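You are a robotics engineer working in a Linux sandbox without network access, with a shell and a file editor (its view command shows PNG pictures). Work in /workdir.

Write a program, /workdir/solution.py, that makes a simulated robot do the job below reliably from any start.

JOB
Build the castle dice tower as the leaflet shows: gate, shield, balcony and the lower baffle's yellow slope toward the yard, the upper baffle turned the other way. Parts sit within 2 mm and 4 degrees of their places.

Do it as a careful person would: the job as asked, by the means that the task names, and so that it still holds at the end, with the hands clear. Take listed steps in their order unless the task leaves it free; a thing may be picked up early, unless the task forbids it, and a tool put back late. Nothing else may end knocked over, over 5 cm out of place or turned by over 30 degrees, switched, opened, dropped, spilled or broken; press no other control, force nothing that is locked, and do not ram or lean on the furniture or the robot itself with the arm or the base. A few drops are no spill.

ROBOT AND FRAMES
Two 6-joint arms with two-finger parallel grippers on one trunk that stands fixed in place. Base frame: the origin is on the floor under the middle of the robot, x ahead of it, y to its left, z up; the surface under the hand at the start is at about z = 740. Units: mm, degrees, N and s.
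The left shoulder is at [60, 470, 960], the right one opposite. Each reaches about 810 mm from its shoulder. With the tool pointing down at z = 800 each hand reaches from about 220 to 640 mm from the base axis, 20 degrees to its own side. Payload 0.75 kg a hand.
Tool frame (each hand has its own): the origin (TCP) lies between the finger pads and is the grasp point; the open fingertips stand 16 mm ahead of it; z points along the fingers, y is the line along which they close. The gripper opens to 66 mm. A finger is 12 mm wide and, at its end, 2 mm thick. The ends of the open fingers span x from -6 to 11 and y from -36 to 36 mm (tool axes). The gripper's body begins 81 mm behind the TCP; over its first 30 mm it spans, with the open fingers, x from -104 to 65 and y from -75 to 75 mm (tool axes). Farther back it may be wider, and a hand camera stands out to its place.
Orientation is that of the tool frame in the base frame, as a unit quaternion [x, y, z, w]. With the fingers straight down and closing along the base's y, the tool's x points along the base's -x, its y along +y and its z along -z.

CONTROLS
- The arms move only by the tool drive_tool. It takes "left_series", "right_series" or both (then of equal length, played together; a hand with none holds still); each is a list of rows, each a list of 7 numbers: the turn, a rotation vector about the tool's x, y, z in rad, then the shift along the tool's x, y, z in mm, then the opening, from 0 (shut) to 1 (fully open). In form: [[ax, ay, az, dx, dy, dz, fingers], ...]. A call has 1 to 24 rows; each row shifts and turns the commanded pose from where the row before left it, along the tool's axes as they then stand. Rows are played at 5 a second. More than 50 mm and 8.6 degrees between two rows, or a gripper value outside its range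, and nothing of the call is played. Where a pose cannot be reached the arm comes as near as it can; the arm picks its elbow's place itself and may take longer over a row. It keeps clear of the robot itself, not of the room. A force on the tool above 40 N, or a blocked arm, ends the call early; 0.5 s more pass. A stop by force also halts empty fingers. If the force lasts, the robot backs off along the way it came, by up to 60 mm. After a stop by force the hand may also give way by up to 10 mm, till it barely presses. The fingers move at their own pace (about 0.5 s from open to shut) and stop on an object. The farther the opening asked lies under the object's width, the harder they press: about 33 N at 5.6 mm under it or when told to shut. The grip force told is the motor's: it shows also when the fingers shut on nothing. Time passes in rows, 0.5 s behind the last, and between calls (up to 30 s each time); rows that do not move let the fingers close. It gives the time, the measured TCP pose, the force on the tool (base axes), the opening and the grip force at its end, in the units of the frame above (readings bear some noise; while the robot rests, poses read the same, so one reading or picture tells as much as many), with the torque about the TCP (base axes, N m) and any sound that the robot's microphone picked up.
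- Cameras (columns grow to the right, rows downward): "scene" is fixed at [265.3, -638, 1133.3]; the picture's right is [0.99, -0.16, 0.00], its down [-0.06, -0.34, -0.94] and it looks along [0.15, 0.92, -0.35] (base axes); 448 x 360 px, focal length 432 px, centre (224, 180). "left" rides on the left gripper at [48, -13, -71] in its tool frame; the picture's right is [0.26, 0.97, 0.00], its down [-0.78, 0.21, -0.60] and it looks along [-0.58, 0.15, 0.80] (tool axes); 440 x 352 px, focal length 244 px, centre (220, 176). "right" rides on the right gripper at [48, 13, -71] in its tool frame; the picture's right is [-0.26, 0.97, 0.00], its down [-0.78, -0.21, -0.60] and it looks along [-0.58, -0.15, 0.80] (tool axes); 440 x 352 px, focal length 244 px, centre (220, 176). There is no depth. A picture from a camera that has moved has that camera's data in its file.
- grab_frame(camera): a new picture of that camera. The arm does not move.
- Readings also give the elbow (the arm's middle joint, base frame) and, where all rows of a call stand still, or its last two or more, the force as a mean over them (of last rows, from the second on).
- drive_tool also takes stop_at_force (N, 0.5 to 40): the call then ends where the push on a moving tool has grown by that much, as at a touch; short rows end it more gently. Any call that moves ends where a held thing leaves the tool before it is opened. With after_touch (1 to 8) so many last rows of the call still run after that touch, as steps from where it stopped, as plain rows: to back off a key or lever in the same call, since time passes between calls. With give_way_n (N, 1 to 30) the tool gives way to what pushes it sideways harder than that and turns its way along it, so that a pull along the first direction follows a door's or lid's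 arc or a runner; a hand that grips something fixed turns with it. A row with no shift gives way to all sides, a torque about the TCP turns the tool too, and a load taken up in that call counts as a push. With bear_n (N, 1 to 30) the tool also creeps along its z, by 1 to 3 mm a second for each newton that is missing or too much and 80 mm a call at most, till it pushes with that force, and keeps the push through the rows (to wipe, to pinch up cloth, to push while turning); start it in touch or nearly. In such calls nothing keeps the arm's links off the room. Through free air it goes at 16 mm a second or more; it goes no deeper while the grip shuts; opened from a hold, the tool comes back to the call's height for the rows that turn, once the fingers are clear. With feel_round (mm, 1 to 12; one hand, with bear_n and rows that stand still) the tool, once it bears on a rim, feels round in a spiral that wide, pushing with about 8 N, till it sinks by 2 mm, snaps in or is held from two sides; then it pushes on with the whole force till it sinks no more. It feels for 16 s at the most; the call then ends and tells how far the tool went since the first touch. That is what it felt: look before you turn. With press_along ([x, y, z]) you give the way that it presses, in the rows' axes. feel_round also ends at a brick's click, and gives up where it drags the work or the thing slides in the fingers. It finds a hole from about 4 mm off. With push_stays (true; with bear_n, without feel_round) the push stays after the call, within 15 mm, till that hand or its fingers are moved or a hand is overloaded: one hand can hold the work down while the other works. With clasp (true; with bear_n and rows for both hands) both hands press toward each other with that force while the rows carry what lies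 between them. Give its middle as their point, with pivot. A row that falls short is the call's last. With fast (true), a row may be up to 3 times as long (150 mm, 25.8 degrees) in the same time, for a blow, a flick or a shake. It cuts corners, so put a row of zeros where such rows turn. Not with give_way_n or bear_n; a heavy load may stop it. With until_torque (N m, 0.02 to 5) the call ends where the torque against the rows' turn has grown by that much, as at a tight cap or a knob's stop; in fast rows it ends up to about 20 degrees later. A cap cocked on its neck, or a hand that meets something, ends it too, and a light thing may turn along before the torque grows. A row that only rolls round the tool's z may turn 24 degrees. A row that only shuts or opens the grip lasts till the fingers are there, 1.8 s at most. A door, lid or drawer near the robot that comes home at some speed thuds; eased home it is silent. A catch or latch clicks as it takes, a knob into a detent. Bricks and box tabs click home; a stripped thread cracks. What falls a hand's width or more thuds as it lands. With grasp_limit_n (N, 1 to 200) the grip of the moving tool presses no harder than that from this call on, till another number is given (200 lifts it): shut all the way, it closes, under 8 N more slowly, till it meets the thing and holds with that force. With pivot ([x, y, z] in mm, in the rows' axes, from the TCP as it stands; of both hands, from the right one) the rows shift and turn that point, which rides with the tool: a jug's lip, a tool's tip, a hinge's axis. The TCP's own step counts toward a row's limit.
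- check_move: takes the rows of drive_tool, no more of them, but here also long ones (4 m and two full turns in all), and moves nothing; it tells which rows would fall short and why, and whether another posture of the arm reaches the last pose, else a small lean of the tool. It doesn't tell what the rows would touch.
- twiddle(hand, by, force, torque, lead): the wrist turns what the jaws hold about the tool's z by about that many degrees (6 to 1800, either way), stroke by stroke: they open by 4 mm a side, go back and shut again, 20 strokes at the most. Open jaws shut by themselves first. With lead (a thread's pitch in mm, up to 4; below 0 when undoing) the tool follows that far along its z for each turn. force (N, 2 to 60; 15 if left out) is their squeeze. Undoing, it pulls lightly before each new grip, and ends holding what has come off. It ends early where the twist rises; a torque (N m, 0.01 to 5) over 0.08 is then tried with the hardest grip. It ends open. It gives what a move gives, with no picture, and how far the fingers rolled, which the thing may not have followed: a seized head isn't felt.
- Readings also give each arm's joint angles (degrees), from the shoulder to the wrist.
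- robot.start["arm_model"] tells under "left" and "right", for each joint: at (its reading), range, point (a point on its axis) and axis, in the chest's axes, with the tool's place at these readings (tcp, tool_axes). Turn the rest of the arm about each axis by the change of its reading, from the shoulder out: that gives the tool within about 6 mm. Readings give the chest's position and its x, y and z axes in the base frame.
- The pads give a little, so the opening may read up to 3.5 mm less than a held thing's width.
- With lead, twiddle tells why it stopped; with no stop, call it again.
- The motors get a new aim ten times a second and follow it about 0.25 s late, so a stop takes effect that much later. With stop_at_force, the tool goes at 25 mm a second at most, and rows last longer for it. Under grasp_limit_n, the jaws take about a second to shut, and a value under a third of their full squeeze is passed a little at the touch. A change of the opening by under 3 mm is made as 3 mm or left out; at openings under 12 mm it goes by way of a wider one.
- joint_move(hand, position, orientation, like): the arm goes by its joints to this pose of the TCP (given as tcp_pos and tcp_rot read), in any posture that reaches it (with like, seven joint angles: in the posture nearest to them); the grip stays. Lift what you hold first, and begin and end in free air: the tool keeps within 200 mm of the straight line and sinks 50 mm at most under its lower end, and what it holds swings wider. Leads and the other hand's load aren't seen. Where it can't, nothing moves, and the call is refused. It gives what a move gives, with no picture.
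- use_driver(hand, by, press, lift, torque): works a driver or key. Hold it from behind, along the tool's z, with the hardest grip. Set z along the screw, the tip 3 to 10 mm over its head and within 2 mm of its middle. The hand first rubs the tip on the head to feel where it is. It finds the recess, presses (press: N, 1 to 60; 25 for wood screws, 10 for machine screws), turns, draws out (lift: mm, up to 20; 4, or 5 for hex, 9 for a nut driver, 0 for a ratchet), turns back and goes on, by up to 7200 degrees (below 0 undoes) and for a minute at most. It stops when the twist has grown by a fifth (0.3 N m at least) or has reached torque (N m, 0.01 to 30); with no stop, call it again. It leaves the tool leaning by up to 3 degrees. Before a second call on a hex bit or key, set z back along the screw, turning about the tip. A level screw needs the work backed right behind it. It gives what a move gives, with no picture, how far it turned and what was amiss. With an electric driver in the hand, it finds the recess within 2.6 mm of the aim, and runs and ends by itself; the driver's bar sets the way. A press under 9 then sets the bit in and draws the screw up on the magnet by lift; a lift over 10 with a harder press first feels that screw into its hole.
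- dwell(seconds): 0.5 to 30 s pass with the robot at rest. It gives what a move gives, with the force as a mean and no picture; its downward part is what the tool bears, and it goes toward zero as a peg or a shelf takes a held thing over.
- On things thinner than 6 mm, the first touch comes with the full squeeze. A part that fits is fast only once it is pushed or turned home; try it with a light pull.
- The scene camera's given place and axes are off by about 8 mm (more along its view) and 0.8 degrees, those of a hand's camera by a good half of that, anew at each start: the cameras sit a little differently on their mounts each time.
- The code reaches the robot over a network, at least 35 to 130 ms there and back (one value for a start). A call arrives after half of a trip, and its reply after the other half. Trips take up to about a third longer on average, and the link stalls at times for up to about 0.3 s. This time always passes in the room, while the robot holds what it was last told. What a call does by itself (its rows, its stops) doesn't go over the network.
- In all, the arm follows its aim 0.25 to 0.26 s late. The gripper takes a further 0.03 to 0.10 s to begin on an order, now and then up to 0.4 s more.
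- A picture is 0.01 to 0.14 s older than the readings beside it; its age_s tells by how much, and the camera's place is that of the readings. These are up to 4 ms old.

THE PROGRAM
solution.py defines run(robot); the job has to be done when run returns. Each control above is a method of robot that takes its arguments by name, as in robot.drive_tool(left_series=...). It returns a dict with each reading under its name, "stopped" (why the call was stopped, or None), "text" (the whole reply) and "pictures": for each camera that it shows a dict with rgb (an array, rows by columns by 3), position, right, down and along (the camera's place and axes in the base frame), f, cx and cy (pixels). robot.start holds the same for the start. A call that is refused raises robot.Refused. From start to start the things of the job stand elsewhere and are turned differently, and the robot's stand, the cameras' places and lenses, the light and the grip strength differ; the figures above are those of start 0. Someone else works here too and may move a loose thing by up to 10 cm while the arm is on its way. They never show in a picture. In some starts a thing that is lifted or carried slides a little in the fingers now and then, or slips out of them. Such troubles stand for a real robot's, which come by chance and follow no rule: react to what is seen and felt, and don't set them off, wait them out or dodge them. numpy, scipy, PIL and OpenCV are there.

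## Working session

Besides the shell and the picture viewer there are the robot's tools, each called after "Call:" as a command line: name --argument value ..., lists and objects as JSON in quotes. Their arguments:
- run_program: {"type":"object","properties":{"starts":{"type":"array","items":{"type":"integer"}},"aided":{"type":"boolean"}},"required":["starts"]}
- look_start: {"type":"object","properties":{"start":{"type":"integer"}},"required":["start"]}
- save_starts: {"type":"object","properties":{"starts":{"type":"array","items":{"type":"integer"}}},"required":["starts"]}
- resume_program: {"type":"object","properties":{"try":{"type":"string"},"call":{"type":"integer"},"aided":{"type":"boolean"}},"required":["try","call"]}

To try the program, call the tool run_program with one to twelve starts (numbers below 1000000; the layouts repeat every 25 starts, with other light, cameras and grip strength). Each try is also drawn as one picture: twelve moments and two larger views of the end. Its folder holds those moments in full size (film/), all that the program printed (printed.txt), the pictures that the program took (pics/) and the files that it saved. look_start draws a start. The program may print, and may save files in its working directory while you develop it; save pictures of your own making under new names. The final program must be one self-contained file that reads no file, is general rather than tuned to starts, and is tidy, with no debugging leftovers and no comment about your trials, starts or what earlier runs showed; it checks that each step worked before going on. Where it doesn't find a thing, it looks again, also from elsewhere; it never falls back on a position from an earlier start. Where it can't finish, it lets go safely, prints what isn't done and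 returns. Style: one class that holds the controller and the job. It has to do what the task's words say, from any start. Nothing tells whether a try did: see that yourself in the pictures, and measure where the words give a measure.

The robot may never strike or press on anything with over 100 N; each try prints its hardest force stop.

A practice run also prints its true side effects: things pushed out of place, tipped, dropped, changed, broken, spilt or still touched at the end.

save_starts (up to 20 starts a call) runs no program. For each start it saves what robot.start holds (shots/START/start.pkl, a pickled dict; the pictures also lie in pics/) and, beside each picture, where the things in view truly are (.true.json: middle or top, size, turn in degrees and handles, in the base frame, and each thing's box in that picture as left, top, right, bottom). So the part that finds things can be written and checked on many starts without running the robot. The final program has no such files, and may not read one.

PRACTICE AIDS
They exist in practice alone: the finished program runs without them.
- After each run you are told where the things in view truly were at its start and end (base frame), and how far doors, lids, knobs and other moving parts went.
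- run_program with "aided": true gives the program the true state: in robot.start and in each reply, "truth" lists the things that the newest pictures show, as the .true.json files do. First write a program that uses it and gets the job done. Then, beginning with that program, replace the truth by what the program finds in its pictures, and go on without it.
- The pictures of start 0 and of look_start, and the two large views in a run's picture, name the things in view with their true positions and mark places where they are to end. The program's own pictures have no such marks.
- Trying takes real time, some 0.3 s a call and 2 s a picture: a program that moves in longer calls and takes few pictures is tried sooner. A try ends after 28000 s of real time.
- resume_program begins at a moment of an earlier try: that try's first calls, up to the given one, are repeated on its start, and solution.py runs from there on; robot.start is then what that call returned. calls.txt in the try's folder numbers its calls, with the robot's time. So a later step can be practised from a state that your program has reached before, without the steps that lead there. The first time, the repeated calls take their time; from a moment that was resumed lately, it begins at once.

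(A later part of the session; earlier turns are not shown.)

Call:
run_program --starts '[0,1,2,3,4,5,6,7,8,9,10,11]' --aided true

```text
start 0: the program ran to its end; ended at 52 s after 36 calls; force stops 0; side effects: none; picture: runs/008_start0/film.png
truly, at the start (base frame, mm): castle courtyard middle [342.0, 100.0, 754.0], turned 135.0 degrees; beige ramp middle [249.0, 256.0, 755.0], turned 52.0 degrees; gate storey middle [396.0, 261.0, 762.0], turned 37.0 degrees; baffle floor middle [483.0, 280.0, 750.0], turned 2.0 degrees; shield storey middle [535.0, -51.0, 756.0], turned 153.0 degrees; baffle floor middle [574.0, 348.0, 750.0], turned 16.0 degrees; balcony storey middle [377.0, -77.0, 756.0], turned -26.0 degrees; battlements middle [560.0, 172.0, 755.0], turned 74.0 degrees; red roofed turret middle [537.0, 104.0, 758.0], turned -86.0 degrees; leaflet middle [737.0, 79.0, 873.0], turned -91.0 degrees
truly, at the end (base frame, mm): castle courtyard middle [342.0, 100.0, 754.0], turned 135.0 degrees; beige ramp middle [249.0, 256.0, 755.0], turned 52.0 degrees; gate storey middle [396.0, 261.0, 762.0], turned 37.0 degrees; baffle floor middle [483.0, 280.0, 750.0], turned 2.0 degrees; shield storey middle [535.0, -51.0, 756.0], turned 153.0 degrees; baffle floor middle [574.0, 348.0, 750.0], turned 16.0 degrees; balcony storey middle [377.0, -77.0, 756.0], turned -26.0 degrees; battlements middle [560.0, 172.0, 755.0], turned 74.0 degrees; red roofed turret middle [537.0, 104.0, 758.0], turned -86.0 degrees
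left cmd [378.8 497.9 950. ] err [-0.3 -2.3 -4.5] [-0.86  1.22  0.16] None 3.0 [12.4, 0.2, 1.5]
right cmd [ 378.8 -497.9  950. ] err [ 1.7  3.8 -8.6] [ 1.3   0.86 -0.04] None 7.2 [13.2, -1.4, 0.4]
left cmd [378.8 497.9 950. ] err [ 0.3  0.3 -1.1] [-0.1  -0.23 -0.07] None 8.2 [11.9, 2.2, 1.2]
left cmd [337.1 310.  950. ] err [-0.1  3.  -1.2] [ 0.97 -0.38  0.45] None 10.9 [0.1, 1.1, -3.6]
left cmd [210.2 187.5 950. ] err [1.5 2.1 1.4] [ 0.24 -0.94 -0.1 ] None 13.6 [-3.5, 7.1, -4.7]
left cmd [305.   45.6 950. ] err [-3.8 -2.4  2.8] [-0.37 -0.18 -0.41] None 15.7 [-8.1, 14.0, -4.0]
left cmd [459.3 169.1 950. ] err [ 0.9 -2.2 -0.8] [0.   0.36 0.02] None 17.6 [-14.8, 11.9, -3.0]
left cmd [545.1 349.  950. ] err [-0.7 -2.1 -6.9] [-0.    0.92 -0.25] None 19.6 [11.0, -3.2, 4.2]
left cmd [545.2 538.2 950. ] err [ -0.8   1.2 -11.2] [-0.89  1.2   0.15] None 21.5 [19.6, 2.4, 1.1]
left cmd [380.3 165.2 851.5] err [ 5.7  5.7 -4.6] [ 2.04 -1.02  0.69] None 28.9 [11.0, -11.0, -2.5]
left cmd [378.8 497.9 950. ] err [ 3.  -2.5 -2.6] [-1.6  -0.18 -1.1 ] None 35.8 [12.2, 0.5, -1.4]
right cmd [ 378.8 -497.9  950. ] err [-1.7 -0.  -1.9] [ 0.48  0.44 -0.16] None 36.8 [7.1, -1.2, -5.8]
right cmd [ 337.1 -310.   950. ] err [-1.1 -3.3  0.1] [-1.16 -0.55 -0.2 ] None 39.6 [-1.8, -1.1, -5.1]
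right cmd [ 210.2 -187.5  950. ] err [ 1.2 -2.9 -0.1] [-0.69 -1.08  0.42] None 42.3 [0.4, -3.3, -2.8]
right cmd [305.  -45.6 950. ] err [-2.4  3.   6.2] [ 0.64 -0.42  0.41] None 44.5 [-8.5, -15.1, -3.1]
right cmd [ 459.3 -169.1  950. ] err [-3.   2.2 -0.6] [0.25 0.33 0.09] None 46.4 [-14.2, -10.9, -3.5]
right cmd [ 545.1 -349.   950. ] err [ 0.4 -1.1 -1.4] [ 0.4   0.51 -0.11] None 48.3 [-18.1, -4.5, -3.8]
right cmd [ 545.2 -538.2  950. ] err [  2.    1.4 -17.6] [0.47 1.8  0.2 ] None 50.2 [20.5, -3.7, 0.4]
right cmd [ 378.8 -497.9  950. ] err [ 0.5 -1.   5. ] [ 0.08 -0.81 -0.62] None 52.4 [12.5, -2.2, 0.9]

start 1: the program ran to its end; ended at 47 s after 34 calls; force stops 0; side effects: none; picture: runs/008_start1/film.png
truly, at the start (base frame, mm): castle courtyard middle [556.0, 75.0, 754.0], turned 100.0 degrees; beige ramp middle [378.0, 162.0, 755.0], turned 161.0 degrees; gate storey middle [379.0, 315.0, 762.0], turned 161.0 degrees; baffle floor middle [403.0, -18.0, 750.0], turned -65.0 degrees; shield storey middle [294.0, 45.0, 756.0], turned 171.0 degrees; baffle floor middle [481.0, 272.0, 750.0], turned -175.0 degrees; balcony storey middle [474.0, -225.0, 756.0], turned 147.0 degrees; battlements middle [599.0, 240.0, 755.0], turned -39.0 degrees; red roofed turret middle [493.0, -29.0, 758.0], turned -90.0 degrees
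truly, at the end (base frame, mm): castle courtyard middle [556.0, 75.0, 754.0], turned 100.0 degrees; beige ramp middle [378.0, 162.0, 755.0], turned 161.0 degrees; gate storey middle [379.0, 315.0, 762.0], turned 161.0 degrees; baffle floor middle [403.0, -18.0, 750.0], turned -65.0 degrees; shield storey middle [294.0, 45.0, 756.0], turned 171.0 degrees; baffle floor middle [481.0, 272.0, 750.0], turned -175.0 degrees; balcony storey middle [474.0, -225.0, 756.0], turned 147.0 degrees; battlements middle [599.0, 240.0, 755.0], turned -39.0 degrees
left cmd [378.8 497.9 950. ] err [ 1.9 -2.1 -5.7] [-0.85  1.   -0.19] None 4.3 [13.7, 1.1, 1.1]
right cmd [ 378.8 -497.9  950. ] err [ 0.1  2.6 -6.2] [0.97 1.22 0.19] None 8.5 [12.9, -0.1, 0.6]
left cmd [378.8 497.9 950. ] err [0.5 0.2 0.3] [-0.34 -0.13  0.04] None 9.4 [12.4, 0.8, 0.0]
left cmd [337.1 310.  950. ] err [-1.9  3.6  1.2] [ 0.66 -0.65  0.34] None 12.1 [-2.5, 2.5, -1.0]
left cmd [210.2 187.5 950. ] err [ 1.6  1.3 -0. ] [ 0.51 -0.71  0.51] None 14.8 [-5.2, 10.2, -3.7]
left cmd [305.   45.6 950. ] err [-4.6 -2.4 -0.8] [ 0.04 -0.16 -0.67] None 16.9 [-9.5, 15.8, -4.7]
left cmd [459.3 169.1 950. ] err [-0.1 -1.8 -2. ] [-0.14  0.65 -0.2 ] None 18.7 [-16.0, 12.7, -4.6]
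left cmd [545.1 349.  950. ] err [ 0.9 -2.7 -7.5] [-0.13  0.82 -0.25] None 20.6 [15.2, -4.3, 3.9]
left cmd [545.2 538.2 950. ] err [-2.2  0.8 -9.8] [-0.87  0.97  0.26] None 22.5 [19.8, 3.2, 1.3]
left cmd [486.9 105.7 851.5] err [5.5 5.3 9.4] [ 1.03 -1.57  0.47] None 26.3 [-20.1, 17.0, -2.4]
left cmd [378.8 497.9 950. ] err [ 0.8 -2.8 -6.8] [-0.73  1.   -0.41] None 31.1 [13.4, 1.3, 0.9]
right cmd [ 378.8 -497.9  950. ] err [-0.1 -0.2 -0.7] [0.35 0.21 0.19] None 32.1 [11.9, -1.6, -0.4]
right cmd [ 337.1 -310.   950. ] err [ 2.5 -1.1 -0.4] [-1.35 -0.72 -0.57] None 34.7 [8.9, 5.1, 0.5]
right cmd [ 210.2 -187.5  950. ] err [ 0.8 -1.3 -2.7] [-0.61 -0.77  0.01] None 37.4 [6.2, 11.8, 1.4]
right cmd [305.  -45.6 950. ] err [-6.  -0.2  8.1] [ 0.74 -0.37  0.41] None 39.4 [-9.0, -16.3, -4.0]
right cmd [ 459.3 -169.1  950. ] err [-0.4  1.4 -0.7] [ 0.14  0.29 -0.02] None 41.3 [-16.0, -11.8, -4.3]
right cmd [ 545.1 -349.   950. ] err [ 0.7  2.  -0.9] [0.2  0.26 0.25] None 43.1 [-19.4, -4.3, -3.3]
right cmd [ 545.2 -538.2  950. ] err [  0.4   1.3 -18.8] [ 0.72  2.02 -0.03] None 45.0 [22.4, -2.6, 0.8]
right cmd [ 378.8 -497.9  950. ] err [ 2.2 -2.3  4.7] [-0.15 -0.8  -0.39] None 47.1 [12.8, -2.4, 1.4]

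start 2: the program ran to its end; ended at 47 s after 34 calls; force stops 0; side effects: none; picture: runs/008_start2/film.png
truly, at the start (base frame, mm): castle courtyard middle [480.0, 55.0, 754.0], turned 70.0 degrees; beige ramp middle [600.0, 255.0, 755.0], turned -43.0 degrees; gate storey middle [462.0, 241.0, 762.0], turned 37.0 degrees; baffle floor middle [631.0, 91.0, 750.0], turned 166.0 degrees; shield storey middle [299.0, -49.0, 756.0], turned 16.0 degrees; baffle floor middle [747.0, 347.0, 750.0], turned 10.0 degrees; balcony storey middle [473.0, -105.0, 756.0], turned 169.0 degrees; battlements middle [616.0, -72.0, 755.0], turned -151.0 degrees; red roofed turret middle [660.0, -210.0, 758.0], turned -23.0 degrees
truly, at the end (base frame, mm): castle courtyard middle [480.0, 55.0, 754.0], turned 70.0 degrees; beige ramp middle [600.0, 255.0, 755.0], turned -43.0 degrees; gate storey middle [462.0, 241.0, 762.0], turned 37.0 degrees; baffle floor middle [631.0, 91.0, 750.0], turned 166.0 degrees; shield storey middle [299.0, -49.0, 756.0], turned 16.0 degrees; baffle floor middle [747.0, 347.0, 750.0], turned 10.0 degrees; balcony storey middle [473.0, -105.0, 756.0], turned 169.0 degrees; battlements middle [616.0, -72.0, 755.0], turned -151.0 degrees; red roofed turret middle [660.0, -210.0, 758.0], turned -23.0 degrees
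left cmd [378.8 497.9 950. ] err [ 3.4 -3.9 -6.1] [-0.97  1.1  -0.19] None 4.2 [13.2, 1.0, 1.1]
right cmd [ 378.8 -497.9  950. ] err [-0.5  1.3 -6.3] [ 0.85  1.   -0.04] None 7.6 [13.8, -0.5, 0.9]
left cmd [378.8 497.9 950. ] err [-0.8 -0.2 -0.4] [-0.35  0.1   0.16] None 8.7 [13.4, 0.5, 0.6]
left cmd [337.1 310.  950. ] err [-0.8  3.4 -0.7] [ 0.99 -0.74  0.34] None 11.4 [9.5, -5.5, -0.2]
left cmd [210.2 187.5 950. ] err [-0.   2.4 -1.7] [ 0.79 -0.47 -0.1 ] None 14.2 [-2.0, 4.8, -4.8]
left cmd [305.   45.6 950. ] err [-4.6 -1.8  7. ] [-0.43 -0.28 -0.67] None 16.3 [-9.8, 16.7, -4.7]
left cmd [459.3 169.1 950. ] err [-0.5  1.8 -0.6] [-0.29  0.22  0.17] None 18.4 [-16.4, 12.0, -4.1]
left cmd [545.1 349.  950. ] err [-1.2 -2.8 -1.6] [-0.4   0.51 -0.01] None 20.4 [-8.5, 1.2, -0.1]
left cmd [545.2 538.2 950. ] err [  2.9  -1.9 -16.1] [-0.68  1.45  0.15] None 22.3 [9.4, 1.3, -1.7]
left cmd [414.6  92.9 851.5] err [4.  5.2 8.5] [ 0.79 -1.69  0.35] None 26.7 [-3.8, 5.8, 2.7]
left cmd [378.8 497.9 950. ] err [-0.6 -2.  -9.1] [-0.61  0.89 -0.64] None 30.6 [12.8, 0.1, 0.5]
right cmd [ 378.8 -497.9  950. ] err [-0.7 -0.1 -1.6] [ 0.24  0.22 -0.04] None 31.7 [5.4, -1.1, -4.7]
right cmd [ 337.1 -310.   950. ] err [ 0.2 -2.6 -0.2] [-0.97 -0.38 -0.45] None 34.4 [2.0, 0.9, -4.2]
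right cmd [ 210.2 -187.5  950. ] err [0.8 0.1 0.2] [-0.71 -0.83  0.26] None 37.2 [0.0, -0.6, -0.2]
right cmd [305.  -45.6 950. ] err [-2.1  0.7  4.2] [ 0.39 -0.44  0.57] None 39.4 [-10.1, -16.5, -4.0]
right cmd [ 459.3 -169.1  950. ] err [-1.5  2.1  0.3] [ 0.25  0.33 -0.02] None 41.3 [-16.5, -12.8, -6.5]
right cmd [ 545.1 -349.   950. ] err [ 0.3 -1.   0.4] [ 0.57  0.07 -0.22] None 43.3 [-6.4, -2.0, 0.0]
right cmd [ 545.2 -538.2  950. ] err [  0.1   2.  -17.8] [0.59 1.91 0.32] None 45.3 [22.0, -3.0, 1.3]
right cmd [ 378.8 -497.9  950. ] err [ 1.2 -3.2  5.2] [-0.38 -0.9  -0.62] None 47.4 [13.2, -0.8, 0.9]

start 3: the program ran to its end; ended at 52 s after 35 calls; force stops 0; side effects: none; picture: runs/008_start3/film.png
truly, at the start (base frame, mm): castle courtyard middle [402.0, 89.0, 754.0], turned -60.0 degrees; beige ramp middle [571.0, 122.0, 755.0], turned -114.0 degrees; gate storey middle [468.0, 265.0, 762.0], turned -49.0 degrees; baffle floor middle [610.0, -13.0, 750.0], turned -88.0 degrees; shield storey middle [503.0, -38.0, 756.0], turned 106.0 degrees; baffle floor middle [506.0, 362.0, 750.0], turned -65.0 degrees; balcony storey middle [378.0, -154.0, 756.0], turned 113.0 degrees; battlements middle [631.0, -209.0, 755.0], turned 180.0 degrees; red roofed turret middle [487.0, -189.0, 758.0], turned -50.0 degrees
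truly, at the end (base frame, mm): castle courtyard middle [402.0, 89.0, 754.0], turned -60.0 degrees; beige ramp middle [571.0, 122.0, 755.0], turned -114.0 degrees; gate storey middle [468.0, 265.0, 762.0], turned -49.0 degrees; baffle floor middle [610.0, -13.0, 750.0], turned -88.0 degrees; shield storey middle [503.0, -38.0, 756.0], turned 106.0 degrees; baffle floor middle [506.0, 362.0, 750.0], turned -65.0 degrees; balcony storey middle [378.0, -154.0, 756.0], turned 113.0 degrees; battlements middle [631.0, -209.0, 755.0], turned 180.0 degrees
left cmd [378.8 497.9 950. ] err [ 1.1 -1.1 -5.3] [-0.98  1.33 -0.19] None 4.2 [13.9, 0.7, 0.2]
right cmd [ 378.8 -497.9  950. ] err [ 0.8  4.1 -6.2] [0.98 1.33 0.07] None 8.4 [12.3, 0.0, 0.6]
left cmd [378.8 497.9 950. ] err [ 0.5  0.2 -0.1] [-0.23 -0.01 -0.07] None 9.4 [13.8, 1.8, 1.1]
left cmd [337.1 310.  950. ] err [-1.3  0.9  1.2] [ 0.82 -0.93  0.34] None 12.2 [4.9, -2.6, 1.9]
left cmd [210.2 187.5 950. ] err [ 0.6  3.1 -0.4] [ 0.29 -0.85  0.15] None 14.9 [-2.3, 7.5, 0.7]
left cmd [305.   45.6 950. ] err [-3.8 -2.3 -1.6] [ 0.21  0.14 -0.57] None 17.1 [-10.1, 15.4, -4.3]
left cmd [459.3 169.1 950. ] err [-0.7 -0.4  0.9] [-0.25  0.33  0.02] None 19.0 [-15.1, 11.1, -5.3]
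left cmd [545.1 349.  950. ] err [ 0.7 -2.3 -2.9] [-0.55  0.18 -0.01] None 21.0 [-16.6, 4.4, -3.0]
left cmd [545.2 538.2 950. ] err [  1.4  -1.4 -14.8] [-0.59  1.8   0.15] None 22.9 [21.9, 3.5, 1.1]
left cmd [348.1  35.9 851.5] err [3.8 7.  1.5] [ 1.48 -1.98  0.16] None 29.9 [-8.1, 13.0, 1.3]
left cmd [378.8 497.9 950. ] err [ 0.3 -3.4 -9.3] [-0.86  1.22 -0.07] None 35.0 [13.2, -0.1, 0.7]
right cmd [ 378.8 -497.9  950. ] err [0.5 0.5 0.8] [ 0.34 -0.01  0.19] None 36.1 [11.9, 0.8, -0.5]
right cmd [ 337.1 -310.   950. ] err [-1.4 -3.7 -0.4] [-0.63 -0.76 -0.57] None 38.9 [3.4, 0.1, -0.5]
right cmd [ 210.2 -187.5  950. ] err [ 1.9 -3.9  2.2] [-0.51 -0.71 -0.25] None 41.6 [-4.6, -10.2, -3.3]
right cmd [305.  -45.6 950. ] err [-5.5  2.5 -2. ] [-0.1  -0.06  0.77] None 43.8 [-8.4, -13.7, -3.9]
right cmd [ 459.3 -169.1  950. ] err [ 1.7  4.1 -2.5] [0.22 0.44 0.34] None 45.7 [-14.4, -11.1, -4.0]
right cmd [ 545.1 -349.   950. ] err [-1.4 -1.1 -9.7] [ 0.15  1.63 -0.11] None 47.6 [-0.4, 0.0, -3.0]
right cmd [ 545.2 -538.2  950. ] err [-1.8  2.4 -3.9] [ 0.95  0.39 -0.15] None 49.8 [19.5, -2.3, 1.5]
right cmd [ 378.8 -497.9  950. ] err [ 4.6 -4.   1.6] [-0.39 -1.02 -0.62] None 51.9 [12.5, -1.3, 1.1]

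start 4: the program ran to its end; ended at 45 s after 34 calls; force stops 0; side effects: none; picture: runs/008_start4/film.png
truly, at the start (base frame, mm): castle courtyard middle [356.0, 58.0, 754.0], turned 174.0 degrees; beige ramp middle [589.0, 313.0, 755.0], turned -98.0 degrees; gate storey middle [478.0, 212.0, 762.0], turned 88.0 degrees; baffle floor middle [449.0, -74.0, 750.0], turned 88.0 degrees; shield storey middle [407.0, -207.0, 756.0], turned 111.0 degrees; baffle floor middle [644.0, 237.0, 750.0], turned 88.0 degrees; balcony storey middle [598.0, -228.0, 756.0], turned 82.0 degrees; battlements middle [561.0, -56.0, 755.0], turned 163.0 degrees; red roofed turret middle [446.0, 30.0, 758.0], turned 38.0 degrees
truly, at the end (base frame, mm): castle courtyard middle [356.0, 58.0, 754.0], turned 174.0 degrees; beige ramp middle [589.0, 313.0, 755.0], turned -98.0 degrees; gate storey middle [478.0, 212.0, 762.0], turned 88.0 degrees; baffle floor middle [449.0, -74.0, 750.0], turned 88.0 degrees; shield storey middle [407.0, -207.0, 756.0], turned 111.0 degrees; baffle floor middle [644.0, 237.0, 750.0], turned 88.0 degrees; balcony storey middle [598.0, -228.0, 756.0], turned 82.0 degrees; battlements middle [561.0, -56.0, 755.0], turned 163.0 degrees; red roofed turret middle [446.0, 30.0, 758.0], turned 38.0 degrees
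left cmd [378.8 497.9 950. ] err [ 0.8 -2.6 -5.7] [-1.08  1.1   0.16] None 4.2 [14.1, 0.0, 0.1]
right cmd [ 378.8 -497.9  950. ] err [ 1.1  2.6 -5.4] [0.73 1.   0.3 ] None 7.5 [13.5, 0.5, 1.3]
left cmd [378.8 497.9 950. ] err [ 0.   0.7 -0.1] [0.   0.   0.04] None 8.5 [13.2, 1.8, 1.0]
left cmd [337.1 310.  950. ] err [-2.   2.4  0.2] [ 0.77 -0.68 -0.02] None 11.1 [2.6, -1.7, -0.3]
left cmd [210.2 187.5 950. ] err [0.5 3.  1.8] [ 0.12 -1.14 -0.01] None 13.7 [-4.9, 9.9, -2.4]
left cmd [305.   45.6 950. ] err [-1.4 -2.2 -0.3] [ 0.21  0.14 -0.26] None 15.7 [-8.7, 14.8, -3.7]
left cmd [459.3 169.1 950. ] err [-1.5 -1.8 -1.4] [-0.18  0.54  0.02] None 17.5 [-14.7, 10.4, -3.0]
left cmd [545.1 349.  950. ] err [ 0.9 -1.1 -3.1] [-0.64  0.43 -0.14] None 19.3 [-9.4, 2.6, -1.8]
left cmd [545.2 538.2 950. ] err [ -0.4  -0.5 -14.1] [-0.58  1.68  0.03] None 21.1 [20.5, 2.1, 0.9]
left cmd [344.7 132.8 851.5] err [ 6.2  5.7 -9.8] [ 2.45 -1.35  0.81] None 25.3 [10.5, -12.9, -3.8]
left cmd [378.8 497.9 950. ] err [ 2.8 -2.5 -2.9] [-1.95 -0.09 -1.22] None 29.5 [12.6, -0.1, -1.9]
right cmd [ 378.8 -497.9  950. ] err [ 0.3 -0.2 -0.1] [ 0.23  0.1  -0.16] None 30.5 [13.2, -1.6, -0.5]
right cmd [ 337.1 -310.   950. ] err [-0.4 -1.8  0.2] [-0.77 -0.68 -0.45] None 33.1 [5.4, 2.3, 0.8]
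right cmd [ 210.2 -187.5  950. ] err [-0.  -3.6 -0.2] [-0.25 -0.69 -0.31] None 35.7 [-4.6, -10.3, -3.3]
right cmd [305.  -45.6 950. ] err [-4.4  1.8  0.6] [-0.08 -0.31  0.93] None 37.7 [-10.3, -16.3, -4.4]
right cmd [ 459.3 -169.1  950. ] err [-1.2  2.5 -1.2] [ 0.33  0.47 -0.06] None 39.5 [-15.7, -12.9, -4.7]
right cmd [ 545.1 -349.   950. ] err [ 2.1  1.8 -1.4] [ 0.21  0.14 -0.22] None 41.3 [9.8, 2.6, 4.5]
right cmd [ 545.2 -538.2  950. ] err [ -0.1   0.8 -14.4] [0.59 1.8  0.08] None 43.1 [21.9, -3.0, 1.1]
right cmd [ 378.8 -497.9  950. ] err [ 1.2 -3.6  5.1] [-0.02 -0.57 -0.39] None 45.2 [12.3, -2.9, 2.0]

start 5: the program ran to its end; ended at 46 s after 34 calls; force stops 0; side effects: none; picture: runs/008_start5/film.png
truly, at the start (base frame, mm): castle courtyard middle [561.0, 202.0, 754.0], turned -72.0 degrees; beige ramp middle [329.0, 141.0, 755.0], turned 69.0 degrees; gate storey middle [287.0, 242.0, 762.0], turned -134.0 degrees; baffle floor middle [487.0, 389.0, 750.0], turned 138.0 degrees; shield storey middle [422.0, -75.0, 756.0], turned -178.0 degrees; baffle floor middle [607.0, 410.0, 750.0], turned 126.0 degrees; balcony storey middle [506.0, -147.0, 756.0], turned 57.0 degrees; battlements middle [440.0, 24.0, 755.0], turned 7.0 degrees; red roofed turret middle [322.0, -101.0, 758.0], turned 145.0 degrees
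truly, at the end (base frame, mm): castle courtyard middle [561.0, 202.0, 754.0], turned -72.0 degrees; beige ramp middle [329.0, 141.0, 755.0], turned 69.0 degrees; gate storey middle [287.0, 242.0, 762.0], turned -134.0 degrees; baffle floor middle [487.0, 389.0, 750.0], turned 138.0 degrees; shield storey middle [422.0, -75.0, 756.0], turned -178.0 degrees; baffle floor middle [607.0, 410.0, 750.0], turned 126.0 degrees; balcony storey middle [506.0, -147.0, 756.0], turned 57.0 degrees; battlements middle [440.0, 24.0, 755.0], turned 7.0 degrees; red roofed turret middle [322.0, -101.0, 758.0], turned 145.0 degrees
left cmd [378.8 497.9 950. ] err [ 0.9 -4.6 -4.2] [-0.85  1.   -0.19] None 4.2 [12.5, -0.3, 0.6]
right cmd [ 378.8 -497.9  950. ] err [-0.4  2.4 -7.7] [1.19 1.09 0.19] None 8.8 [12.4, -0.3, -0.7]
left cmd [378.8 497.9 950. ] err [ 0.1  0.8 -0.6] [-0.24  0.22  0.04] None 9.8 [13.0, -0.3, 1.8]
left cmd [337.1 310.  950. ] err [ 1.5  3.4 -2.2] [ 0.8  -0.57  0.57] None 12.6 [9.3, -3.9, -1.3]
left cmd [210.2 187.5 950. ] err [-0.6  0.1 -3. ] [ 0.92 -0.69 -0.1 ] None 15.4 [3.2, -3.5, -3.3]
left cmd [305.   45.6 950. ] err [-5.9  1.5  8.7] [-0.64 -0.42 -0.77] None 17.5 [-8.5, 14.9, -4.7]
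left cmd [459.3 169.1 950. ] err [ 1.9 -0.5  1.1] [-0.14  0.65  0.02] None 19.4 [-15.7, 11.8, -4.0]
left cmd [545.1 349.  950. ] err [-1.4  1.  -9. ] [-0.04  0.58 -0.01] None 21.3 [9.3, -2.2, 2.2]
left cmd [545.2 538.2 950. ] err [ -2.1  -4.2 -11.1] [-0.88  1.09  0.26] None 23.2 [20.4, 2.7, 1.5]
left cmd [487.5 219.7 851.5] err [ 6.4  5.4 15.6] [ 0.55 -2.03  0.49] None 26.3 [3.1, -1.6, 5.0]
left cmd [378.8 497.9 950. ] err [  3.3  -4.3 -10.5] [-0.16  1.03 -0.53] None 29.4 [12.1, 1.1, -0.8]
right cmd [ 378.8 -497.9  950. ] err [-0.9 -0.5 -3.2] [0.47 0.32 0.07] None 30.4 [4.5, -2.0, -4.2]
right cmd [ 337.1 -310.   950. ] err [ 1.2 -1.1 -0.5] [-1.49 -0.64 -0.45] None 33.1 [-2.2, -1.8, -5.8]
right cmd [ 210.2 -187.5  950. ] err [ 2.7 -2.2 -0.4] [-0.77 -0.73 -0.15] None 35.9 [5.4, 9.8, -0.3]
right cmd [305.  -45.6 950. ] err [-4.2  0.4  7.8] [ 0.84 -0.31  0.57] None 38.0 [-9.5, -12.7, -2.6]
right cmd [ 459.3 -169.1  950. ] err [-1.5  2.7  1.7] [0.22 0.07 0.2 ] None 40.0 [-14.8, -9.8, -3.1]
right cmd [ 545.1 -349.   950. ] err [ 0.5  3.5 -4.7] [ 0.34  0.04 -0.11] None 41.9 [-13.8, -2.5, -1.2]
right cmd [ 545.2 -538.2  950. ] err [  0.7  -0.6 -12.9] [ 0.59  1.91 -0.15] None 43.8 [20.0, -2.7, 1.0]
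right cmd [ 378.8 -497.9  950. ] err [ 2.  -4.   3.6] [-0.13 -0.45 -0.5 ] None 45.9 [12.4, -1.3, 1.3]

start 6: the program ran to its end; ended at 45 s after 34 calls; force stops 0; side effects: none; picture: runs/008_start6/film.png
truly, at the start (base frame, mm): castle courtyard middle [494.0, -113.0, 754.0], turned 175.0 degrees; beige ramp middle [504.0, -258.0, 755.0], turned -62.0 degrees; gate storey middle [564.0, 226.0, 762.0], turned 51.0 degrees; baffle floor middle [339.0, 9.0, 750.0], turned 48.0 degrees; shield storey middle [306.0, -138.0, 756.0], turned -154.0 degrees; baffle floor middle [523.0, 77.0, 750.0], turned -37.0 degrees; balcony storey middle [439.0, -371.0, 756.0], turned 11.0 degrees; battlements middle [553.0, -354.0, 755.0], turned 11.0 degrees; red roofed turret middle [593.0, -72.0, 758.0], turned -77.0 degrees
truly, at the end (base frame, mm): castle courtyard middle [494.0, -113.0, 754.0], turned 175.0 degrees; beige ramp middle [504.0, -258.0, 755.0], turned -62.0 degrees; gate storey middle [564.0, 226.0, 762.0], turned 51.0 degrees; baffle floor middle [339.0, 9.0, 750.0], turned 48.0 degrees; shield storey middle [306.0, -138.0, 756.0], turned -154.0 degrees; baffle floor middle [523.0, 77.0, 750.0], turned -37.0 degrees; balcony storey middle [439.0, -371.0, 756.0], turned 11.0 degrees; battlements middle [553.0, -354.0, 755.0], turned 11.0 degrees; red roofed turret middle [593.0, -72.0, 758.0], turned -77.0 degrees
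left cmd [378.8 497.9 950. ] err [ 1.7 -2.8 -7.6] [-1.31  1.09 -0.07] None 4.6 [14.2, 0.5, 1.1]
right cmd [ 378.8 -497.9  950. ] err [0.3 2.6 3.5] [ 0.55 -0.48 -0.04] None 7.9 [4.5, 0.2, 5.1]
left cmd [378.8 497.9 950. ] err [0.7 1.1 0.8] [-0.22 -0.24 -0.07] None 8.9 [12.8, 1.7, -1.4]
left cmd [337.1 310.  950. ] err [-2.1  1.7  2.1] [ 1.02 -0.63  0.34] None 11.5 [0.0, 0.4, 0.1]
left cmd [210.2 187.5 950. ] err [-0.   2.6  1. ] [ 0.18 -0.37  0.31] None 14.2 [-3.7, 8.4, -1.5]
left cmd [305.   45.6 950. ] err [-2.4 -2.1  1.1] [ 0.26 -0.02 -0.67] None 16.2 [-9.9, 15.8, -4.4]
left cmd [459.3 169.1 950. ] err [-2.  -1.4 -1.5] [-0.4   0.25  0.17] None 18.0 [-15.9, 12.4, -4.7]
left cmd [545.1 349.  950. ] err [ 2.  -0.8 -1.9] [-0.34  0.04 -0.01] None 19.8 [-15.9, 4.6, -3.8]
left cmd [545.2 538.2 950. ] err [  2.8  -1.7 -16.2] [-0.59  1.91 -0.08] None 21.7 [14.2, 3.2, -3.4]
left cmd [378.8 497.9 950. ] err [0.9 1.5 4.4] [ 0.15 -0.8   0.39] None 23.7 [12.6, 2.1, 0.9]
right cmd [ 378.8 -497.9  950. ] err [ 0.   0.9 -0.2] [ 0.46  0.09 -0.04] None 24.7 [0.4, 1.7, 3.9]
right cmd [ 337.1 -310.   950. ] err [ 1.3 -3.7 -3.2] [-0.5  0.1 -0.2] None 27.3 [-2.4, -1.6, 2.1]
right cmd [ 210.2 -187.5  950. ] err [-0.6 -0.4 -2.9] [-0.81 -0.22  0.01] None 29.9 [2.5, 3.8, 1.7]
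right cmd [305.  -45.6 950. ] err [-3.8 -1.5 -0.7] [0.04 0.16 0.41] None 32.0 [-9.5, -16.5, -4.9]
right cmd [ 459.3 -169.1  950. ] err [-0.6  1.6 -0.7] [ 0.22  0.43 -0.06] None 33.8 [-16.3, -12.1, -5.3]
right cmd [ 545.1 -349.   950. ] err [-0.   2.1 -1.9] [0.2  0.26 0.25] None 35.7 [-18.3, -5.0, -4.8]
right cmd [ 545.2 -538.2  950. ] err [  0.3   1.  -13.5] [ 0.68  1.56 -0.26] None 37.5 [19.8, -2.8, 1.3]
right cmd [ 425.4 -144.8  851.5] err [ 5.9 -3.6 11.8] [-0.61 -2.04 -0.29] None 41.4 [4.2, 3.8, 5.6]
right cmd [ 378.8 -497.9  950. ] err [ 0.8  2.6 -7.8] [0.14 0.68 0.41] None 44.8 [12.7, -0.2, -0.5]

start 7: the program ran to its end; ended at 51 s after 34 calls; force stops 0; side effects: none; picture: runs/008_start7/film.png
truly, at the start (base frame, mm): castle courtyard middle [567.0, 51.0, 754.0], turned -75.0 degrees; beige ramp middle [347.0, -110.0, 755.0], turned -6.0 degrees; gate storey middle [519.0, 236.0, 762.0], turned 45.0 degrees; baffle floor middle [615.0, -88.0, 750.0], turned -103.0 degrees; shield storey middle [556.0, -260.0, 756.0], turned -82.0 degrees; baffle floor middle [571.0, 390.0, 750.0], turned 31.0 degrees; balcony storey middle [515.0, -147.0, 756.0], turned -109.0 degrees; battlements middle [421.0, 139.0, 755.0], turned 157.0 degrees; red roofed turret middle [434.0, 41.0, 758.0], turned -32.0 degrees
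truly, at the end (base frame, mm): castle courtyard middle [567.0, 51.0, 754.0], turned -75.0 degrees; beige ramp middle [347.0, -110.0, 755.0], turned -6.0 degrees; gate storey middle [519.0, 236.0, 762.0], turned 45.0 degrees; baffle floor middle [615.0, -88.0, 750.0], turned -103.0 degrees; shield storey middle [556.0, -260.0, 756.0], turned -82.0 degrees; baffle floor middle [571.0, 390.0, 750.0], turned 31.0 degrees; balcony storey middle [515.0, -147.0, 756.0], turned -109.0 degrees; battlements middle [421.0, 139.0, 755.0], turned 157.0 degrees; red roofed turret middle [434.0, 41.0, 758.0], turned -32.0 degrees
left cmd [378.8 497.9 950. ] err [-0.8 -2.7 -7. ] [-1.32  1.32  0.16] None 4.6 [14.2, 0.4, 0.4]
right cmd [ 378.8 -497.9  950. ] err [ 1.6  3.5 -9.6] [1.31 1.2  0.07] None 9.2 [13.3, -0.5, -0.7]
left cmd [378.8 497.9 950. ] err [-0.9  1.3 -2.3] [-0.02  0.46  0.04] None 10.3 [6.5, 1.8, -3.5]
left cmd [337.1 310.  950. ] err [-0.1  2.6  0.5] [ 0.98 -1.21  0.34] None 13.1 [-1.0, 1.2, -4.7]
left cmd [210.2 187.5 950. ] err [1.3 2.5 2.8] [-0.06 -0.77  0.31] None 15.9 [-4.3, 8.0, -3.5]
left cmd [305.   45.6 950. ] err [-5.  -2.4  0.3] [-0.06 -0.1  -0.77] None 18.2 [-9.0, 14.6, -3.0]
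left cmd [459.3 169.1 950. ] err [-1.2 -3.2  0.5] [ 0.11  0.33 -0.2 ] None 20.2 [-14.5, 11.3, -3.1]
left cmd [545.1 349.  950. ] err [ 0.4  0.3 -7.3] [-0.14  0.71  0.11] None 22.2 [2.3, -0.7, 0.8]
left cmd [545.2 538.2 950. ] err [  1.3   0.1 -13. ] [-0.9   1.32  0.03] None 24.2 [19.3, 2.9, 0.3]
left cmd [498.5  82.9 851.5] err [ 3.5  4.4 10. ] [ 1.15 -1.88  0.06] None 28.2 [-20.0, 18.8, -0.5]
left cmd [378.8 497.9 950. ] err [ 1.4 -3.5 -8.8] [-0.62  1.01 -0.19] None 33.6 [12.0, -0.2, -0.8]
right cmd [ 378.8 -497.9  950. ] err [-0.1 -0.3 -1. ] [0.23 0.1  0.19] None 34.7 [9.3, -0.9, -3.2]
right cmd [ 337.1 -310.   950. ] err [-0.2 -2.1 -0.4] [-0.91 -0.6  -0.68] None 37.5 [1.4, 0.9, -4.1]
right cmd [ 210.2 -187.5  950. ] err [-0.9 -2.3  2.4] [-0.18 -1.04  0.1 ] None 40.4 [-3.2, -6.7, -3.0]
right cmd [305.  -45.6 950. ] err [-3.1  1.6  0.9] [ 0.27 -0.24  0.51] None 42.5 [-9.1, -13.7, -3.1]
right cmd [ 459.3 -169.1  950. ] err [-1.2  1.3 -1.5] [-0.11  0.33 -0.02] None 44.6 [-13.7, -10.8, -2.7]
right cmd [ 545.1 -349.   950. ] err [ 0.6  1.5 -1.2] [0.29 0.5  0.01] None 46.6 [-9.8, -3.8, -0.8]
right cmd [ 545.2 -538.2  950. ] err [  0.4   1.6 -17.7] [ 0.81  1.67 -0.03] None 48.6 [19.7, -2.2, 0.3]
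right cmd [ 378.8 -497.9  950. ] err [ 1.2 -4.1  6.8] [-0.15 -0.8  -0.5 ] None 50.8 [11.7, -1.6, 0.8]

start 8: the program ran to its end; ended at 48 s after 34 calls; force stops 0; side effects: none; picture: runs/008_start8/film.png
truly, at the start (base frame, mm): castle courtyard middle [590.0, 18.0, 754.0], turned 70.0 degrees; beige ramp middle [449.0, 301.0, 755.0], turned -66.0 degrees; gate storey middle [615.0, 319.0, 762.0], turned -84.0 degrees; baffle floor middle [634.0, 235.0, 750.0], turned 105.0 degrees; shield storey middle [429.0, -74.0, 756.0], turned -20.0 degrees; baffle floor middle [403.0, 53.0, 750.0], turned 51.0 degrees; balcony storey middle [431.0, -220.0, 756.0], turned -121.0 degrees; battlements middle [578.0, -203.0, 755.0], turned 180.0 degrees; red roofed turret middle [644.0, -151.0, 758.0], turned -65.0 degrees
truly, at the end (base frame, mm): castle courtyard middle [590.0, 18.0, 754.0], turned 70.0 degrees; beige ramp middle [449.0, 301.0, 755.0], turned -66.0 degrees; gate storey middle [615.0, 319.0, 762.0], turned -84.0 degrees; baffle floor middle [634.0, 235.0, 750.0], turned 105.0 degrees; shield storey middle [429.0, -74.0, 756.0], turned -20.0 degrees; baffle floor middle [403.0, 53.0, 750.0], turned 51.0 degrees; balcony storey middle [431.0, -220.0, 756.0], turned -121.0 degrees; battlements middle [578.0, -203.0, 755.0], turned 180.0 degrees; red roofed turret middle [644.0, -151.0, 758.0], turned -65.0 degrees
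left cmd [378.8 497.9 950. ] err [ 1.8 -4.  -6.7] [-0.99  1.56 -0.07] None 4.6 [13.0, 0.7, 0.2]
right cmd [ 378.8 -497.9  950. ] err [ 1.4  2.6 -5.2] [0.97 1.1  0.19] None 8.8 [12.7, 0.1, 0.5]
left cmd [378.8 497.9 950. ] err [-0.8  1.2 -1. ] [-0.1  -0.35 -0.3 ] None 9.8 [13.0, 1.2, 0.2]
left cmd [337.1 310.  950. ] err [-1.2  3.2  2.3] [ 0.49 -0.84  0.68] None 12.4 [-7.4, 4.7, -4.0]
left cmd [210.2 187.5 950. ] err [ 2.3 -0.2  1.5] [ 0.16 -0.63 -0.01] None 15.1 [-3.3, 9.0, -3.3]
left cmd [305.   45.6 950. ] err [-4.3 -0.  -0.1] [ 0.04 -0.16 -0.83] None 17.2 [-8.5, 13.6, -3.9]
left cmd [459.3 169.1 950. ] err [-1.7 -1.1 -2.1] [0.18 0.18 0.17] None 19.1 [-13.8, 10.8, -2.9]
left cmd [545.1 349.  950. ] err [ 0.8 -1.6 -3.5] [-0.26  0.72  0.45] None 20.9 [-4.4, 1.3, 1.3]
left cmd [545.2 538.2 950. ] err [  0.4   0.5 -15.9] [-0.81  1.78 -0.2 ] None 22.8 [18.3, 2.1, -0.5]
left cmd [509.9  61.3 837.3] err [ 8.   5.6 10.2] [ 1.3  -1.49  0.08] None 26.8 [-15.4, 15.4, 0.1]
left cmd [378.8 497.9 950. ] err [ -1.2  -3.6 -12.8] [-1.17  0.52 -0.07] None 31.8 [13.2, 0.7, -0.2]
right cmd [ 378.8 -497.9  950. ] err [-0.2 -0.2  0.3] [ 0.34 -0.01  0.07] None 32.8 [10.7, -1.0, 0.4]
right cmd [ 337.1 -310.   950. ] err [ 0.3 -2.5 -2.2] [-0.83 -0.46 -0.45] None 35.5 [2.5, 0.7, -1.8]
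right cmd [ 210.2 -187.5  950. ] err [-0.2 -0.7 -1.3] [-1.02 -0.75  0.01] None 38.4 [0.6, 1.6, -3.2]
right cmd [305.  -45.6 950. ] err [-3.7  0.1  6.5] [ 0.81 -0.72  0.57] None 40.4 [-7.9, -13.6, -3.5]
right cmd [ 459.3 -169.1  950. ] err [ 0.5  3.8 -2.3] [-0.15  0.8  -0.06] None 42.3 [-14.2, -10.7, -3.2]
right cmd [ 545.1 -349.   950. ] err [ -0.5   0.7 -11.9] [0.33 1.08 0.14] None 44.2 [11.2, 2.0, 1.7]
right cmd [ 545.2 -538.2  950. ] err [  0.7  -0.3 -10. ] [ 0.75  0.87 -0.15] None 46.1 [15.0, -1.5, -1.3]
right cmd [ 378.8 -497.9  950. ] err [ 0.5 -1.8  9.4] [-0.14 -0.57 -0.5 ] None 48.1 [11.5, -0.9, 0.7]

start 9: the program ran to its end; ended at 44 s after 34 calls; force stops 0; side effects: none; picture: runs/008_start9/film.png
truly, at the start (base frame, mm): castle courtyard middle [569.0, 176.0, 754.0], turned 94.0 degrees; beige ramp middle [567.0, 435.0, 755.0], turned -144.0 degrees; gate storey middle [425.0, 228.0, 762.0], turned 177.0 degrees; baffle floor middle [585.0, 304.0, 750.0], turned 173.0 degrees; shield storey middle [444.0, -17.0, 756.0], turned -72.0 degrees; baffle floor middle [725.0, 309.0, 750.0], turned -61.0 degrees; balcony storey middle [594.0, -187.0, 756.0], turned -130.0 degrees; battlements middle [554.0, 18.0, 755.0], turned 158.0 degrees; red roofed turret middle [433.0, -95.0, 758.0], turned -179.0 degrees
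truly, at the end (base frame, mm): castle courtyard middle [569.0, 176.0, 754.0], turned 94.0 degrees; beige ramp middle [567.0, 435.0, 755.0], turned -144.0 degrees; gate storey middle [425.0, 228.0, 762.0], turned 177.0 degrees; baffle floor middle [585.0, 304.0, 750.0], turned 173.0 degrees; shield storey middle [444.0, -17.0, 756.0], turned -72.0 degrees; baffle floor middle [725.0, 309.0, 750.0], turned -61.0 degrees; balcony storey middle [594.0, -187.0, 756.0], turned -130.0 degrees; battlements middle [554.0, 18.0, 755.0], turned 158.0 degrees; red roofed turret middle [433.0, -95.0, 758.0], turned -179.0 degrees
left cmd [378.8 497.9 950. ] err [ 0.8 -2.6 -4.8] [-0.98  1.45  0.04] None 4.2 [12.4, 0.0, -0.4]
right cmd [ 378.8 -497.9  950. ] err [ 0.3  2.4 -4.7] [ 0.96  0.99 -0.04] None 8.3 [12.4, 0.0, 0.8]
left cmd [378.8 497.9 950. ] err [ 0.   0.4 -1.2] [-0.23 -0.01  0.04] None 9.3 [13.2, 0.7, -0.3]
left cmd [337.1 310.  950. ] err [-0.8  1.7 -0.6] [ 0.96 -0.85  0.09] None 11.9 [6.9, -4.4, 0.7]
left cmd [210.2 187.5 950. ] err [0.7 1.8 3.4] [-0.18 -0.96 -0.01] None 14.5 [-4.0, 10.2, -3.9]
left cmd [305.   45.6 950. ] err [-3.4 -2.2 -1.8] [ 0.14 -0.21 -0.41] None 16.5 [-7.5, 13.3, -2.7]
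left cmd [459.3 169.1 950. ] err [-0.   0.7  1.5] [0.22 0.29 0.06] None 18.4 [-12.7, 10.2, -2.9]
left cmd [545.1 349.  950. ] err [ 1.5 -3.7 -1.9] [-0.54  0.3  -0.01] None 20.2 [-12.5, 4.1, -1.5]
left cmd [545.2 538.2 950. ] err [ -1.3  -0.8 -19.2] [-0.6   2.03  0.03] None 22.0 [19.2, 3.5, 0.0]
left cmd [496.1 196.1 851.5] err [ 5.4  6.9 10.3] [ 0.74 -2.1   0.1 ] None 25.0 [-10.9, 7.6, 0.4]
left cmd [378.8 497.9 950. ] err [ 0.1 -4.6 -5.5] [-0.27  1.02 -0.19] None 28.4 [12.6, 0.9, -0.7]
right cmd [ 378.8 -497.9  950. ] err [-0.2 -0.4 -1.1] [0.35 0.21 0.07] None 29.5 [11.2, -0.6, -0.1]
right cmd [ 337.1 -310.   950. ] err [-0.1 -3.3 -1.4] [-1.05 -0.52 -0.2 ] None 32.1 [10.2, 4.9, 0.0]
right cmd [ 210.2 -187.5  950. ] err [ 0.7 -0.1 -1.4] [-0.51 -0.71  0.1 ] None 34.7 [6.3, 9.3, -1.2]
right cmd [305.  -45.6 950. ] err [-4.6  0.4  6. ] [ 0.17 -0.3   0.41] None 36.9 [-8.0, -11.1, -2.0]
right cmd [ 459.3 -169.1  950. ] err [ 0.8 -1.  -0.1] [ 0.14  0.29 -0.02] None 38.8 [-5.7, -2.9, 1.8]
right cmd [ 545.1 -349.   950. ] err [-1.7  1.6 -1.7] [0.46 0.06 0.25] None 40.6 [-12.4, -3.4, -1.6]
right cmd [ 545.2 -538.2  950. ] err [  2.2   2.  -11.3] [ 0.66  1.22 -0.15] None 42.4 [13.6, -2.3, 1.3]
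right cmd [ 378.8 -497.9  950. ] err [ 0.5 -1.6  1.9] [-0.24 -0.22 -0.5 ] None 44.4 [11.7, -1.5, 0.7]

start 10: the program ran to its end; ended at 46 s after 34 calls; force stops 0; side effects: none; picture: runs/008_start10/film.png
truly, at the start (base frame, mm): castle courtyard middle [462.0, -94.0, 754.0], turned -99.0 degrees; beige ramp middle [666.0, 122.0, 755.0], turned -117.0 degrees; gate storey middle [361.0, 34.0, 762.0], turned 144.0 degrees; baffle floor middle [491.0, 268.0, 750.0], turned 142.0 degrees; shield storey middle [363.0, 144.0, 756.0], turned -63.0 degrees; baffle floor middle [516.0, 142.0, 750.0], turned 69.0 degrees; balcony storey middle [572.0, -242.0, 756.0], turned -78.0 degrees; battlements middle [644.0, -52.0, 755.0], turned -4.0 degrees; red roofed turret middle [368.0, -228.0, 758.0], turned 72.0 degrees
truly, at the end (base frame, mm): castle courtyard middle [462.0, -94.0, 754.0], turned -99.0 degrees; beige ramp middle [666.0, 122.0, 755.0], turned -117.0 degrees; gate storey middle [361.0, 34.0, 762.0], turned 144.0 degrees; baffle floor middle [491.0, 268.0, 750.0], turned 142.0 degrees; shield storey middle [363.0, 144.0, 756.0], turned -63.0 degrees; baffle floor middle [516.0, 142.0, 750.0], turned 69.0 degrees; balcony storey middle [572.0, -242.0, 756.0], turned -78.0 degrees; battlements middle [644.0, -52.0, 755.0], turned -4.0 degrees; red roofed turret middle [368.0, -228.0, 758.0], turned 72.0 degrees
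left cmd [378.8 497.9 950. ] err [ 0.1 -5.5 -5.2] [-0.97  1.1   0.04] None 4.2 [13.7, 0.5, 1.7]
right cmd [ 378.8 -497.9  950. ] err [ 2.4  2.3 -3.9] [0.5  1.01 0.3 ] None 6.4 [13.7, -0.2, 1.3]
left cmd [378.8 497.9 950. ] err [-0.4  1.4 -2. ] [-0.59  0.32  0.16] None 7.4 [6.7, -0.4, -4.1]
left cmd [337.1 310.  950. ] err [ 0.7  4.  -3.1] [ 1.21 -0.8   0.09] None 10.3 [7.2, -3.7, -1.2]
left cmd [210.2 187.5 950. ] err [-2.6  5.1 -1.8] [ 0.9  -0.28  0.15] None 13.1 [-0.2, 2.5, -7.7]
left cmd [305.   45.6 950. ] err [-3.  -2.6  9.2] [-0.7  -0.52 -0.57] None 15.3 [-9.2, 15.9, -3.8]
left cmd [459.3 169.1 950. ] err [ 0.9 -6.5 -0.8] [-0.18  0.18 -0.09] None 17.3 [-15.4, 11.7, -4.2]
left cmd [545.1 349.  950. ] err [ -1.9   1.6 -16. ] [-0.15  1.63  0.11] None 19.2 [19.6, -5.1, 2.6]
left cmd [545.2 538.2 950. ] err [ 2.4 -1.7 -3.1] [-0.82  0.29 -0.2 ] None 21.3 [22.3, 3.2, 2.2]
left cmd [378.8 497.9 950. ] err [1.6 2.8 6.9] [ 0.02 -0.57  0.39] None 23.4 [12.9, 1.3, 1.3]
right cmd [ 378.8 -497.9  950. ] err [-0.7 -0.2 -0.1] [ 0.11 -0.12 -0.04] None 24.4 [13.0, -0.5, 1.4]
right cmd [ 337.1 -310.   950. ] err [-2.3 -5.7  0.6] [-1.05 -0.52 -0.2 ] None 27.2 [-4.4, -3.5, -5.3]
right cmd [ 210.2 -187.5  950. ] err [0.8 0.5 3. ] [-0.12 -1.14 -0.15] None 29.9 [-5.2, -9.8, -4.4]
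right cmd [305.  -45.6 950. ] err [-5.   2.9 -0.2] [-0.16  0.04  0.77] None 32.1 [-10.0, -15.8, -4.8]
right cmd [ 459.3 -169.1  950. ] err [ 1.9  0.9 -5.9] [ 0.25  0.69 -0.17] None 34.0 [-9.7, -7.5, -1.2]
right cmd [ 545.1 -349.   950. ] err [ -1.4   4.4 -12. ] [0.07 1.28 0.02] None 35.9 [18.3, 5.8, 2.2]
right cmd [ 545.2 -538.2  950. ] err [ 0.6 -6.5 -0.5] [ 1.04  0.16 -0.02] None 38.0 [14.1, -1.5, -1.7]
right cmd [ 395.6 -130.1  851.5] err [7.8 0.1 6.2] [-0.61 -2.21 -0.38] None 42.4 [3.7, 3.5, 5.2]
right cmd [ 378.8 -497.9  950. ] err [ 1.8  2.4 -7.9] [0.16 1.14 0.3 ] None 46.3 [11.9, -0.3, -1.0]

start 11: the program ran to its end; ended at 45 s after 34 calls; force stops 0; side effects: none; picture: runs/008_start11/film.png
truly, at the start (base frame, mm): castle courtyard middle [400.0, 321.0, 754.0], turned -73.0 degrees; beige ramp middle [535.0, 528.0, 755.0], turned -174.0 degrees; gate storey middle [601.0, 77.0, 762.0], turned -178.0 degrees; baffle floor middle [589.0, 396.0, 750.0], turned 98.0 degrees; shield storey middle [423.0, -131.0, 756.0], turned -103.0 degrees; baffle floor middle [349.0, 463.0, 750.0], turned -60.0 degrees; balcony storey middle [323.0, 137.0, 756.0], turned 142.0 degrees; battlements middle [481.0, 194.0, 755.0], turned 67.0 degrees; red roofed turret middle [437.0, 72.0, 758.0], turned 86.0 degrees
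truly, at the end (base frame, mm): castle courtyard middle [400.0, 321.0, 754.0], turned -73.0 degrees; beige ramp middle [535.0, 528.0, 755.0], turned -174.0 degrees; gate storey middle [601.0, 77.0, 762.0], turned -178.0 degrees; baffle floor middle [589.0, 396.0, 750.0], turned 98.0 degrees; shield storey middle [423.0, -131.0, 756.0], turned -103.0 degrees; baffle floor middle [349.0, 463.0, 750.0], turned -60.0 degrees; balcony storey middle [323.0, 137.0, 756.0], turned 142.0 degrees; battlements middle [481.0, 194.0, 755.0], turned 67.0 degrees; red roofed turret middle [437.0, 72.0, 758.0], turned 86.0 degrees
left cmd [378.8 497.9 950. ] err [ 2.9 -2.2 -4. ] [-0.26  0.79 -0.19] None 1.8 [13.4, 0.4, 1.1]
right cmd [ 378.8 -497.9  950. ] err [ 1.3  4.  -6.8] [ 1.19  1.09 -0.04] None 6.9 [12.6, -1.0, 0.8]
left cmd [378.8 497.9 950. ] err [-0.3  0.9  0.2] [0.   0.   0.16] None 7.9 [13.9, 1.7, 0.6]
left cmd [337.1 310.  950. ] err [-0.6  1.9  1.3] [ 0.52 -0.73  0.09] None 10.7 [5.0, -2.9, 0.5]
left cmd [210.2 187.5 950. ] err [-0.5 -0.7  3.2] [-0.22 -0.81  0.15] None 13.4 [1.3, -3.6, 4.1]
left cmd [305.   45.6 950. ] err [-5.7  2.  -3.6] [ 0.73  0.11 -0.67] None 15.6 [-9.2, 14.9, -4.5]
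left cmd [459.3 169.1 950. ] err [-2.3 -1.  -2.8] [-0.14  0.65 -0.09] None 17.6 [-11.3, 8.8, -2.7]
left cmd [545.1 349.  950. ] err [ 2.7 -1.  -1.2] [-0.45  0.06  0.11] None 19.6 [6.3, -2.2, 3.9]
left cmd [545.2 538.2 950. ] err [  1.   -1.2 -14.3] [-0.69  1.68  0.03] None 21.6 [21.8, 2.7, 1.9]
left cmd [335.6 281.4 851.5] err [5.2 2.8 0.9] [ 1.21 -1.09  0.14] None 25.5 [11.0, -6.7, -4.3]
left cmd [378.8 497.9 950. ] err [-7.9 -3.  -6.1] [-1.05  0.41 -0.07] None 27.9 [-0.6, -0.2, -7.7]
right cmd [ 378.8 -497.9  950. ] err [ 0.  -1.6  0.3] [ 0.11 -0.   -0.16] None 29.0 [11.2, -1.5, -1.3]
right cmd [ 337.1 -310.   950. ] err [-2.4 -2.5 -0.8] [-0.83 -0.46  0.02] None 31.8 [5.4, 2.0, -3.0]
right cmd [ 210.2 -187.5  950. ] err [ 1.1 -1.8  2.9] [-0.08 -0.98  0.01] None 34.6 [-3.8, -8.6, -3.1]
right cmd [305.  -45.6 950. ] err [-3.1  0.7  0.6] [-0.14 -0.21  0.41] None 36.8 [-9.1, -14.2, -3.6]
right cmd [ 459.3 -169.1  950. ] err [-2.7  1.9 -1.1] [0.18 0.54 0.09] None 38.7 [-13.9, -10.2, -3.5]
right cmd [ 545.1 -349.   950. ] err [-0.9  0.9 -2.3] [ 0.29  0.5  -0.22] None 40.8 [-6.3, -2.1, 0.7]
right cmd [ 545.2 -538.2  950. ] err [  3.4  -1.1 -16. ] [ 0.79  1.44 -0.03] None 42.7 [17.5, -2.6, 0.6]
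right cmd [ 378.8 -497.9  950. ] err [ 1.9 -0.1  4.8] [-0.15 -0.8  -0.27] None 45.0 [11.7, -2.3, 1.1]
```

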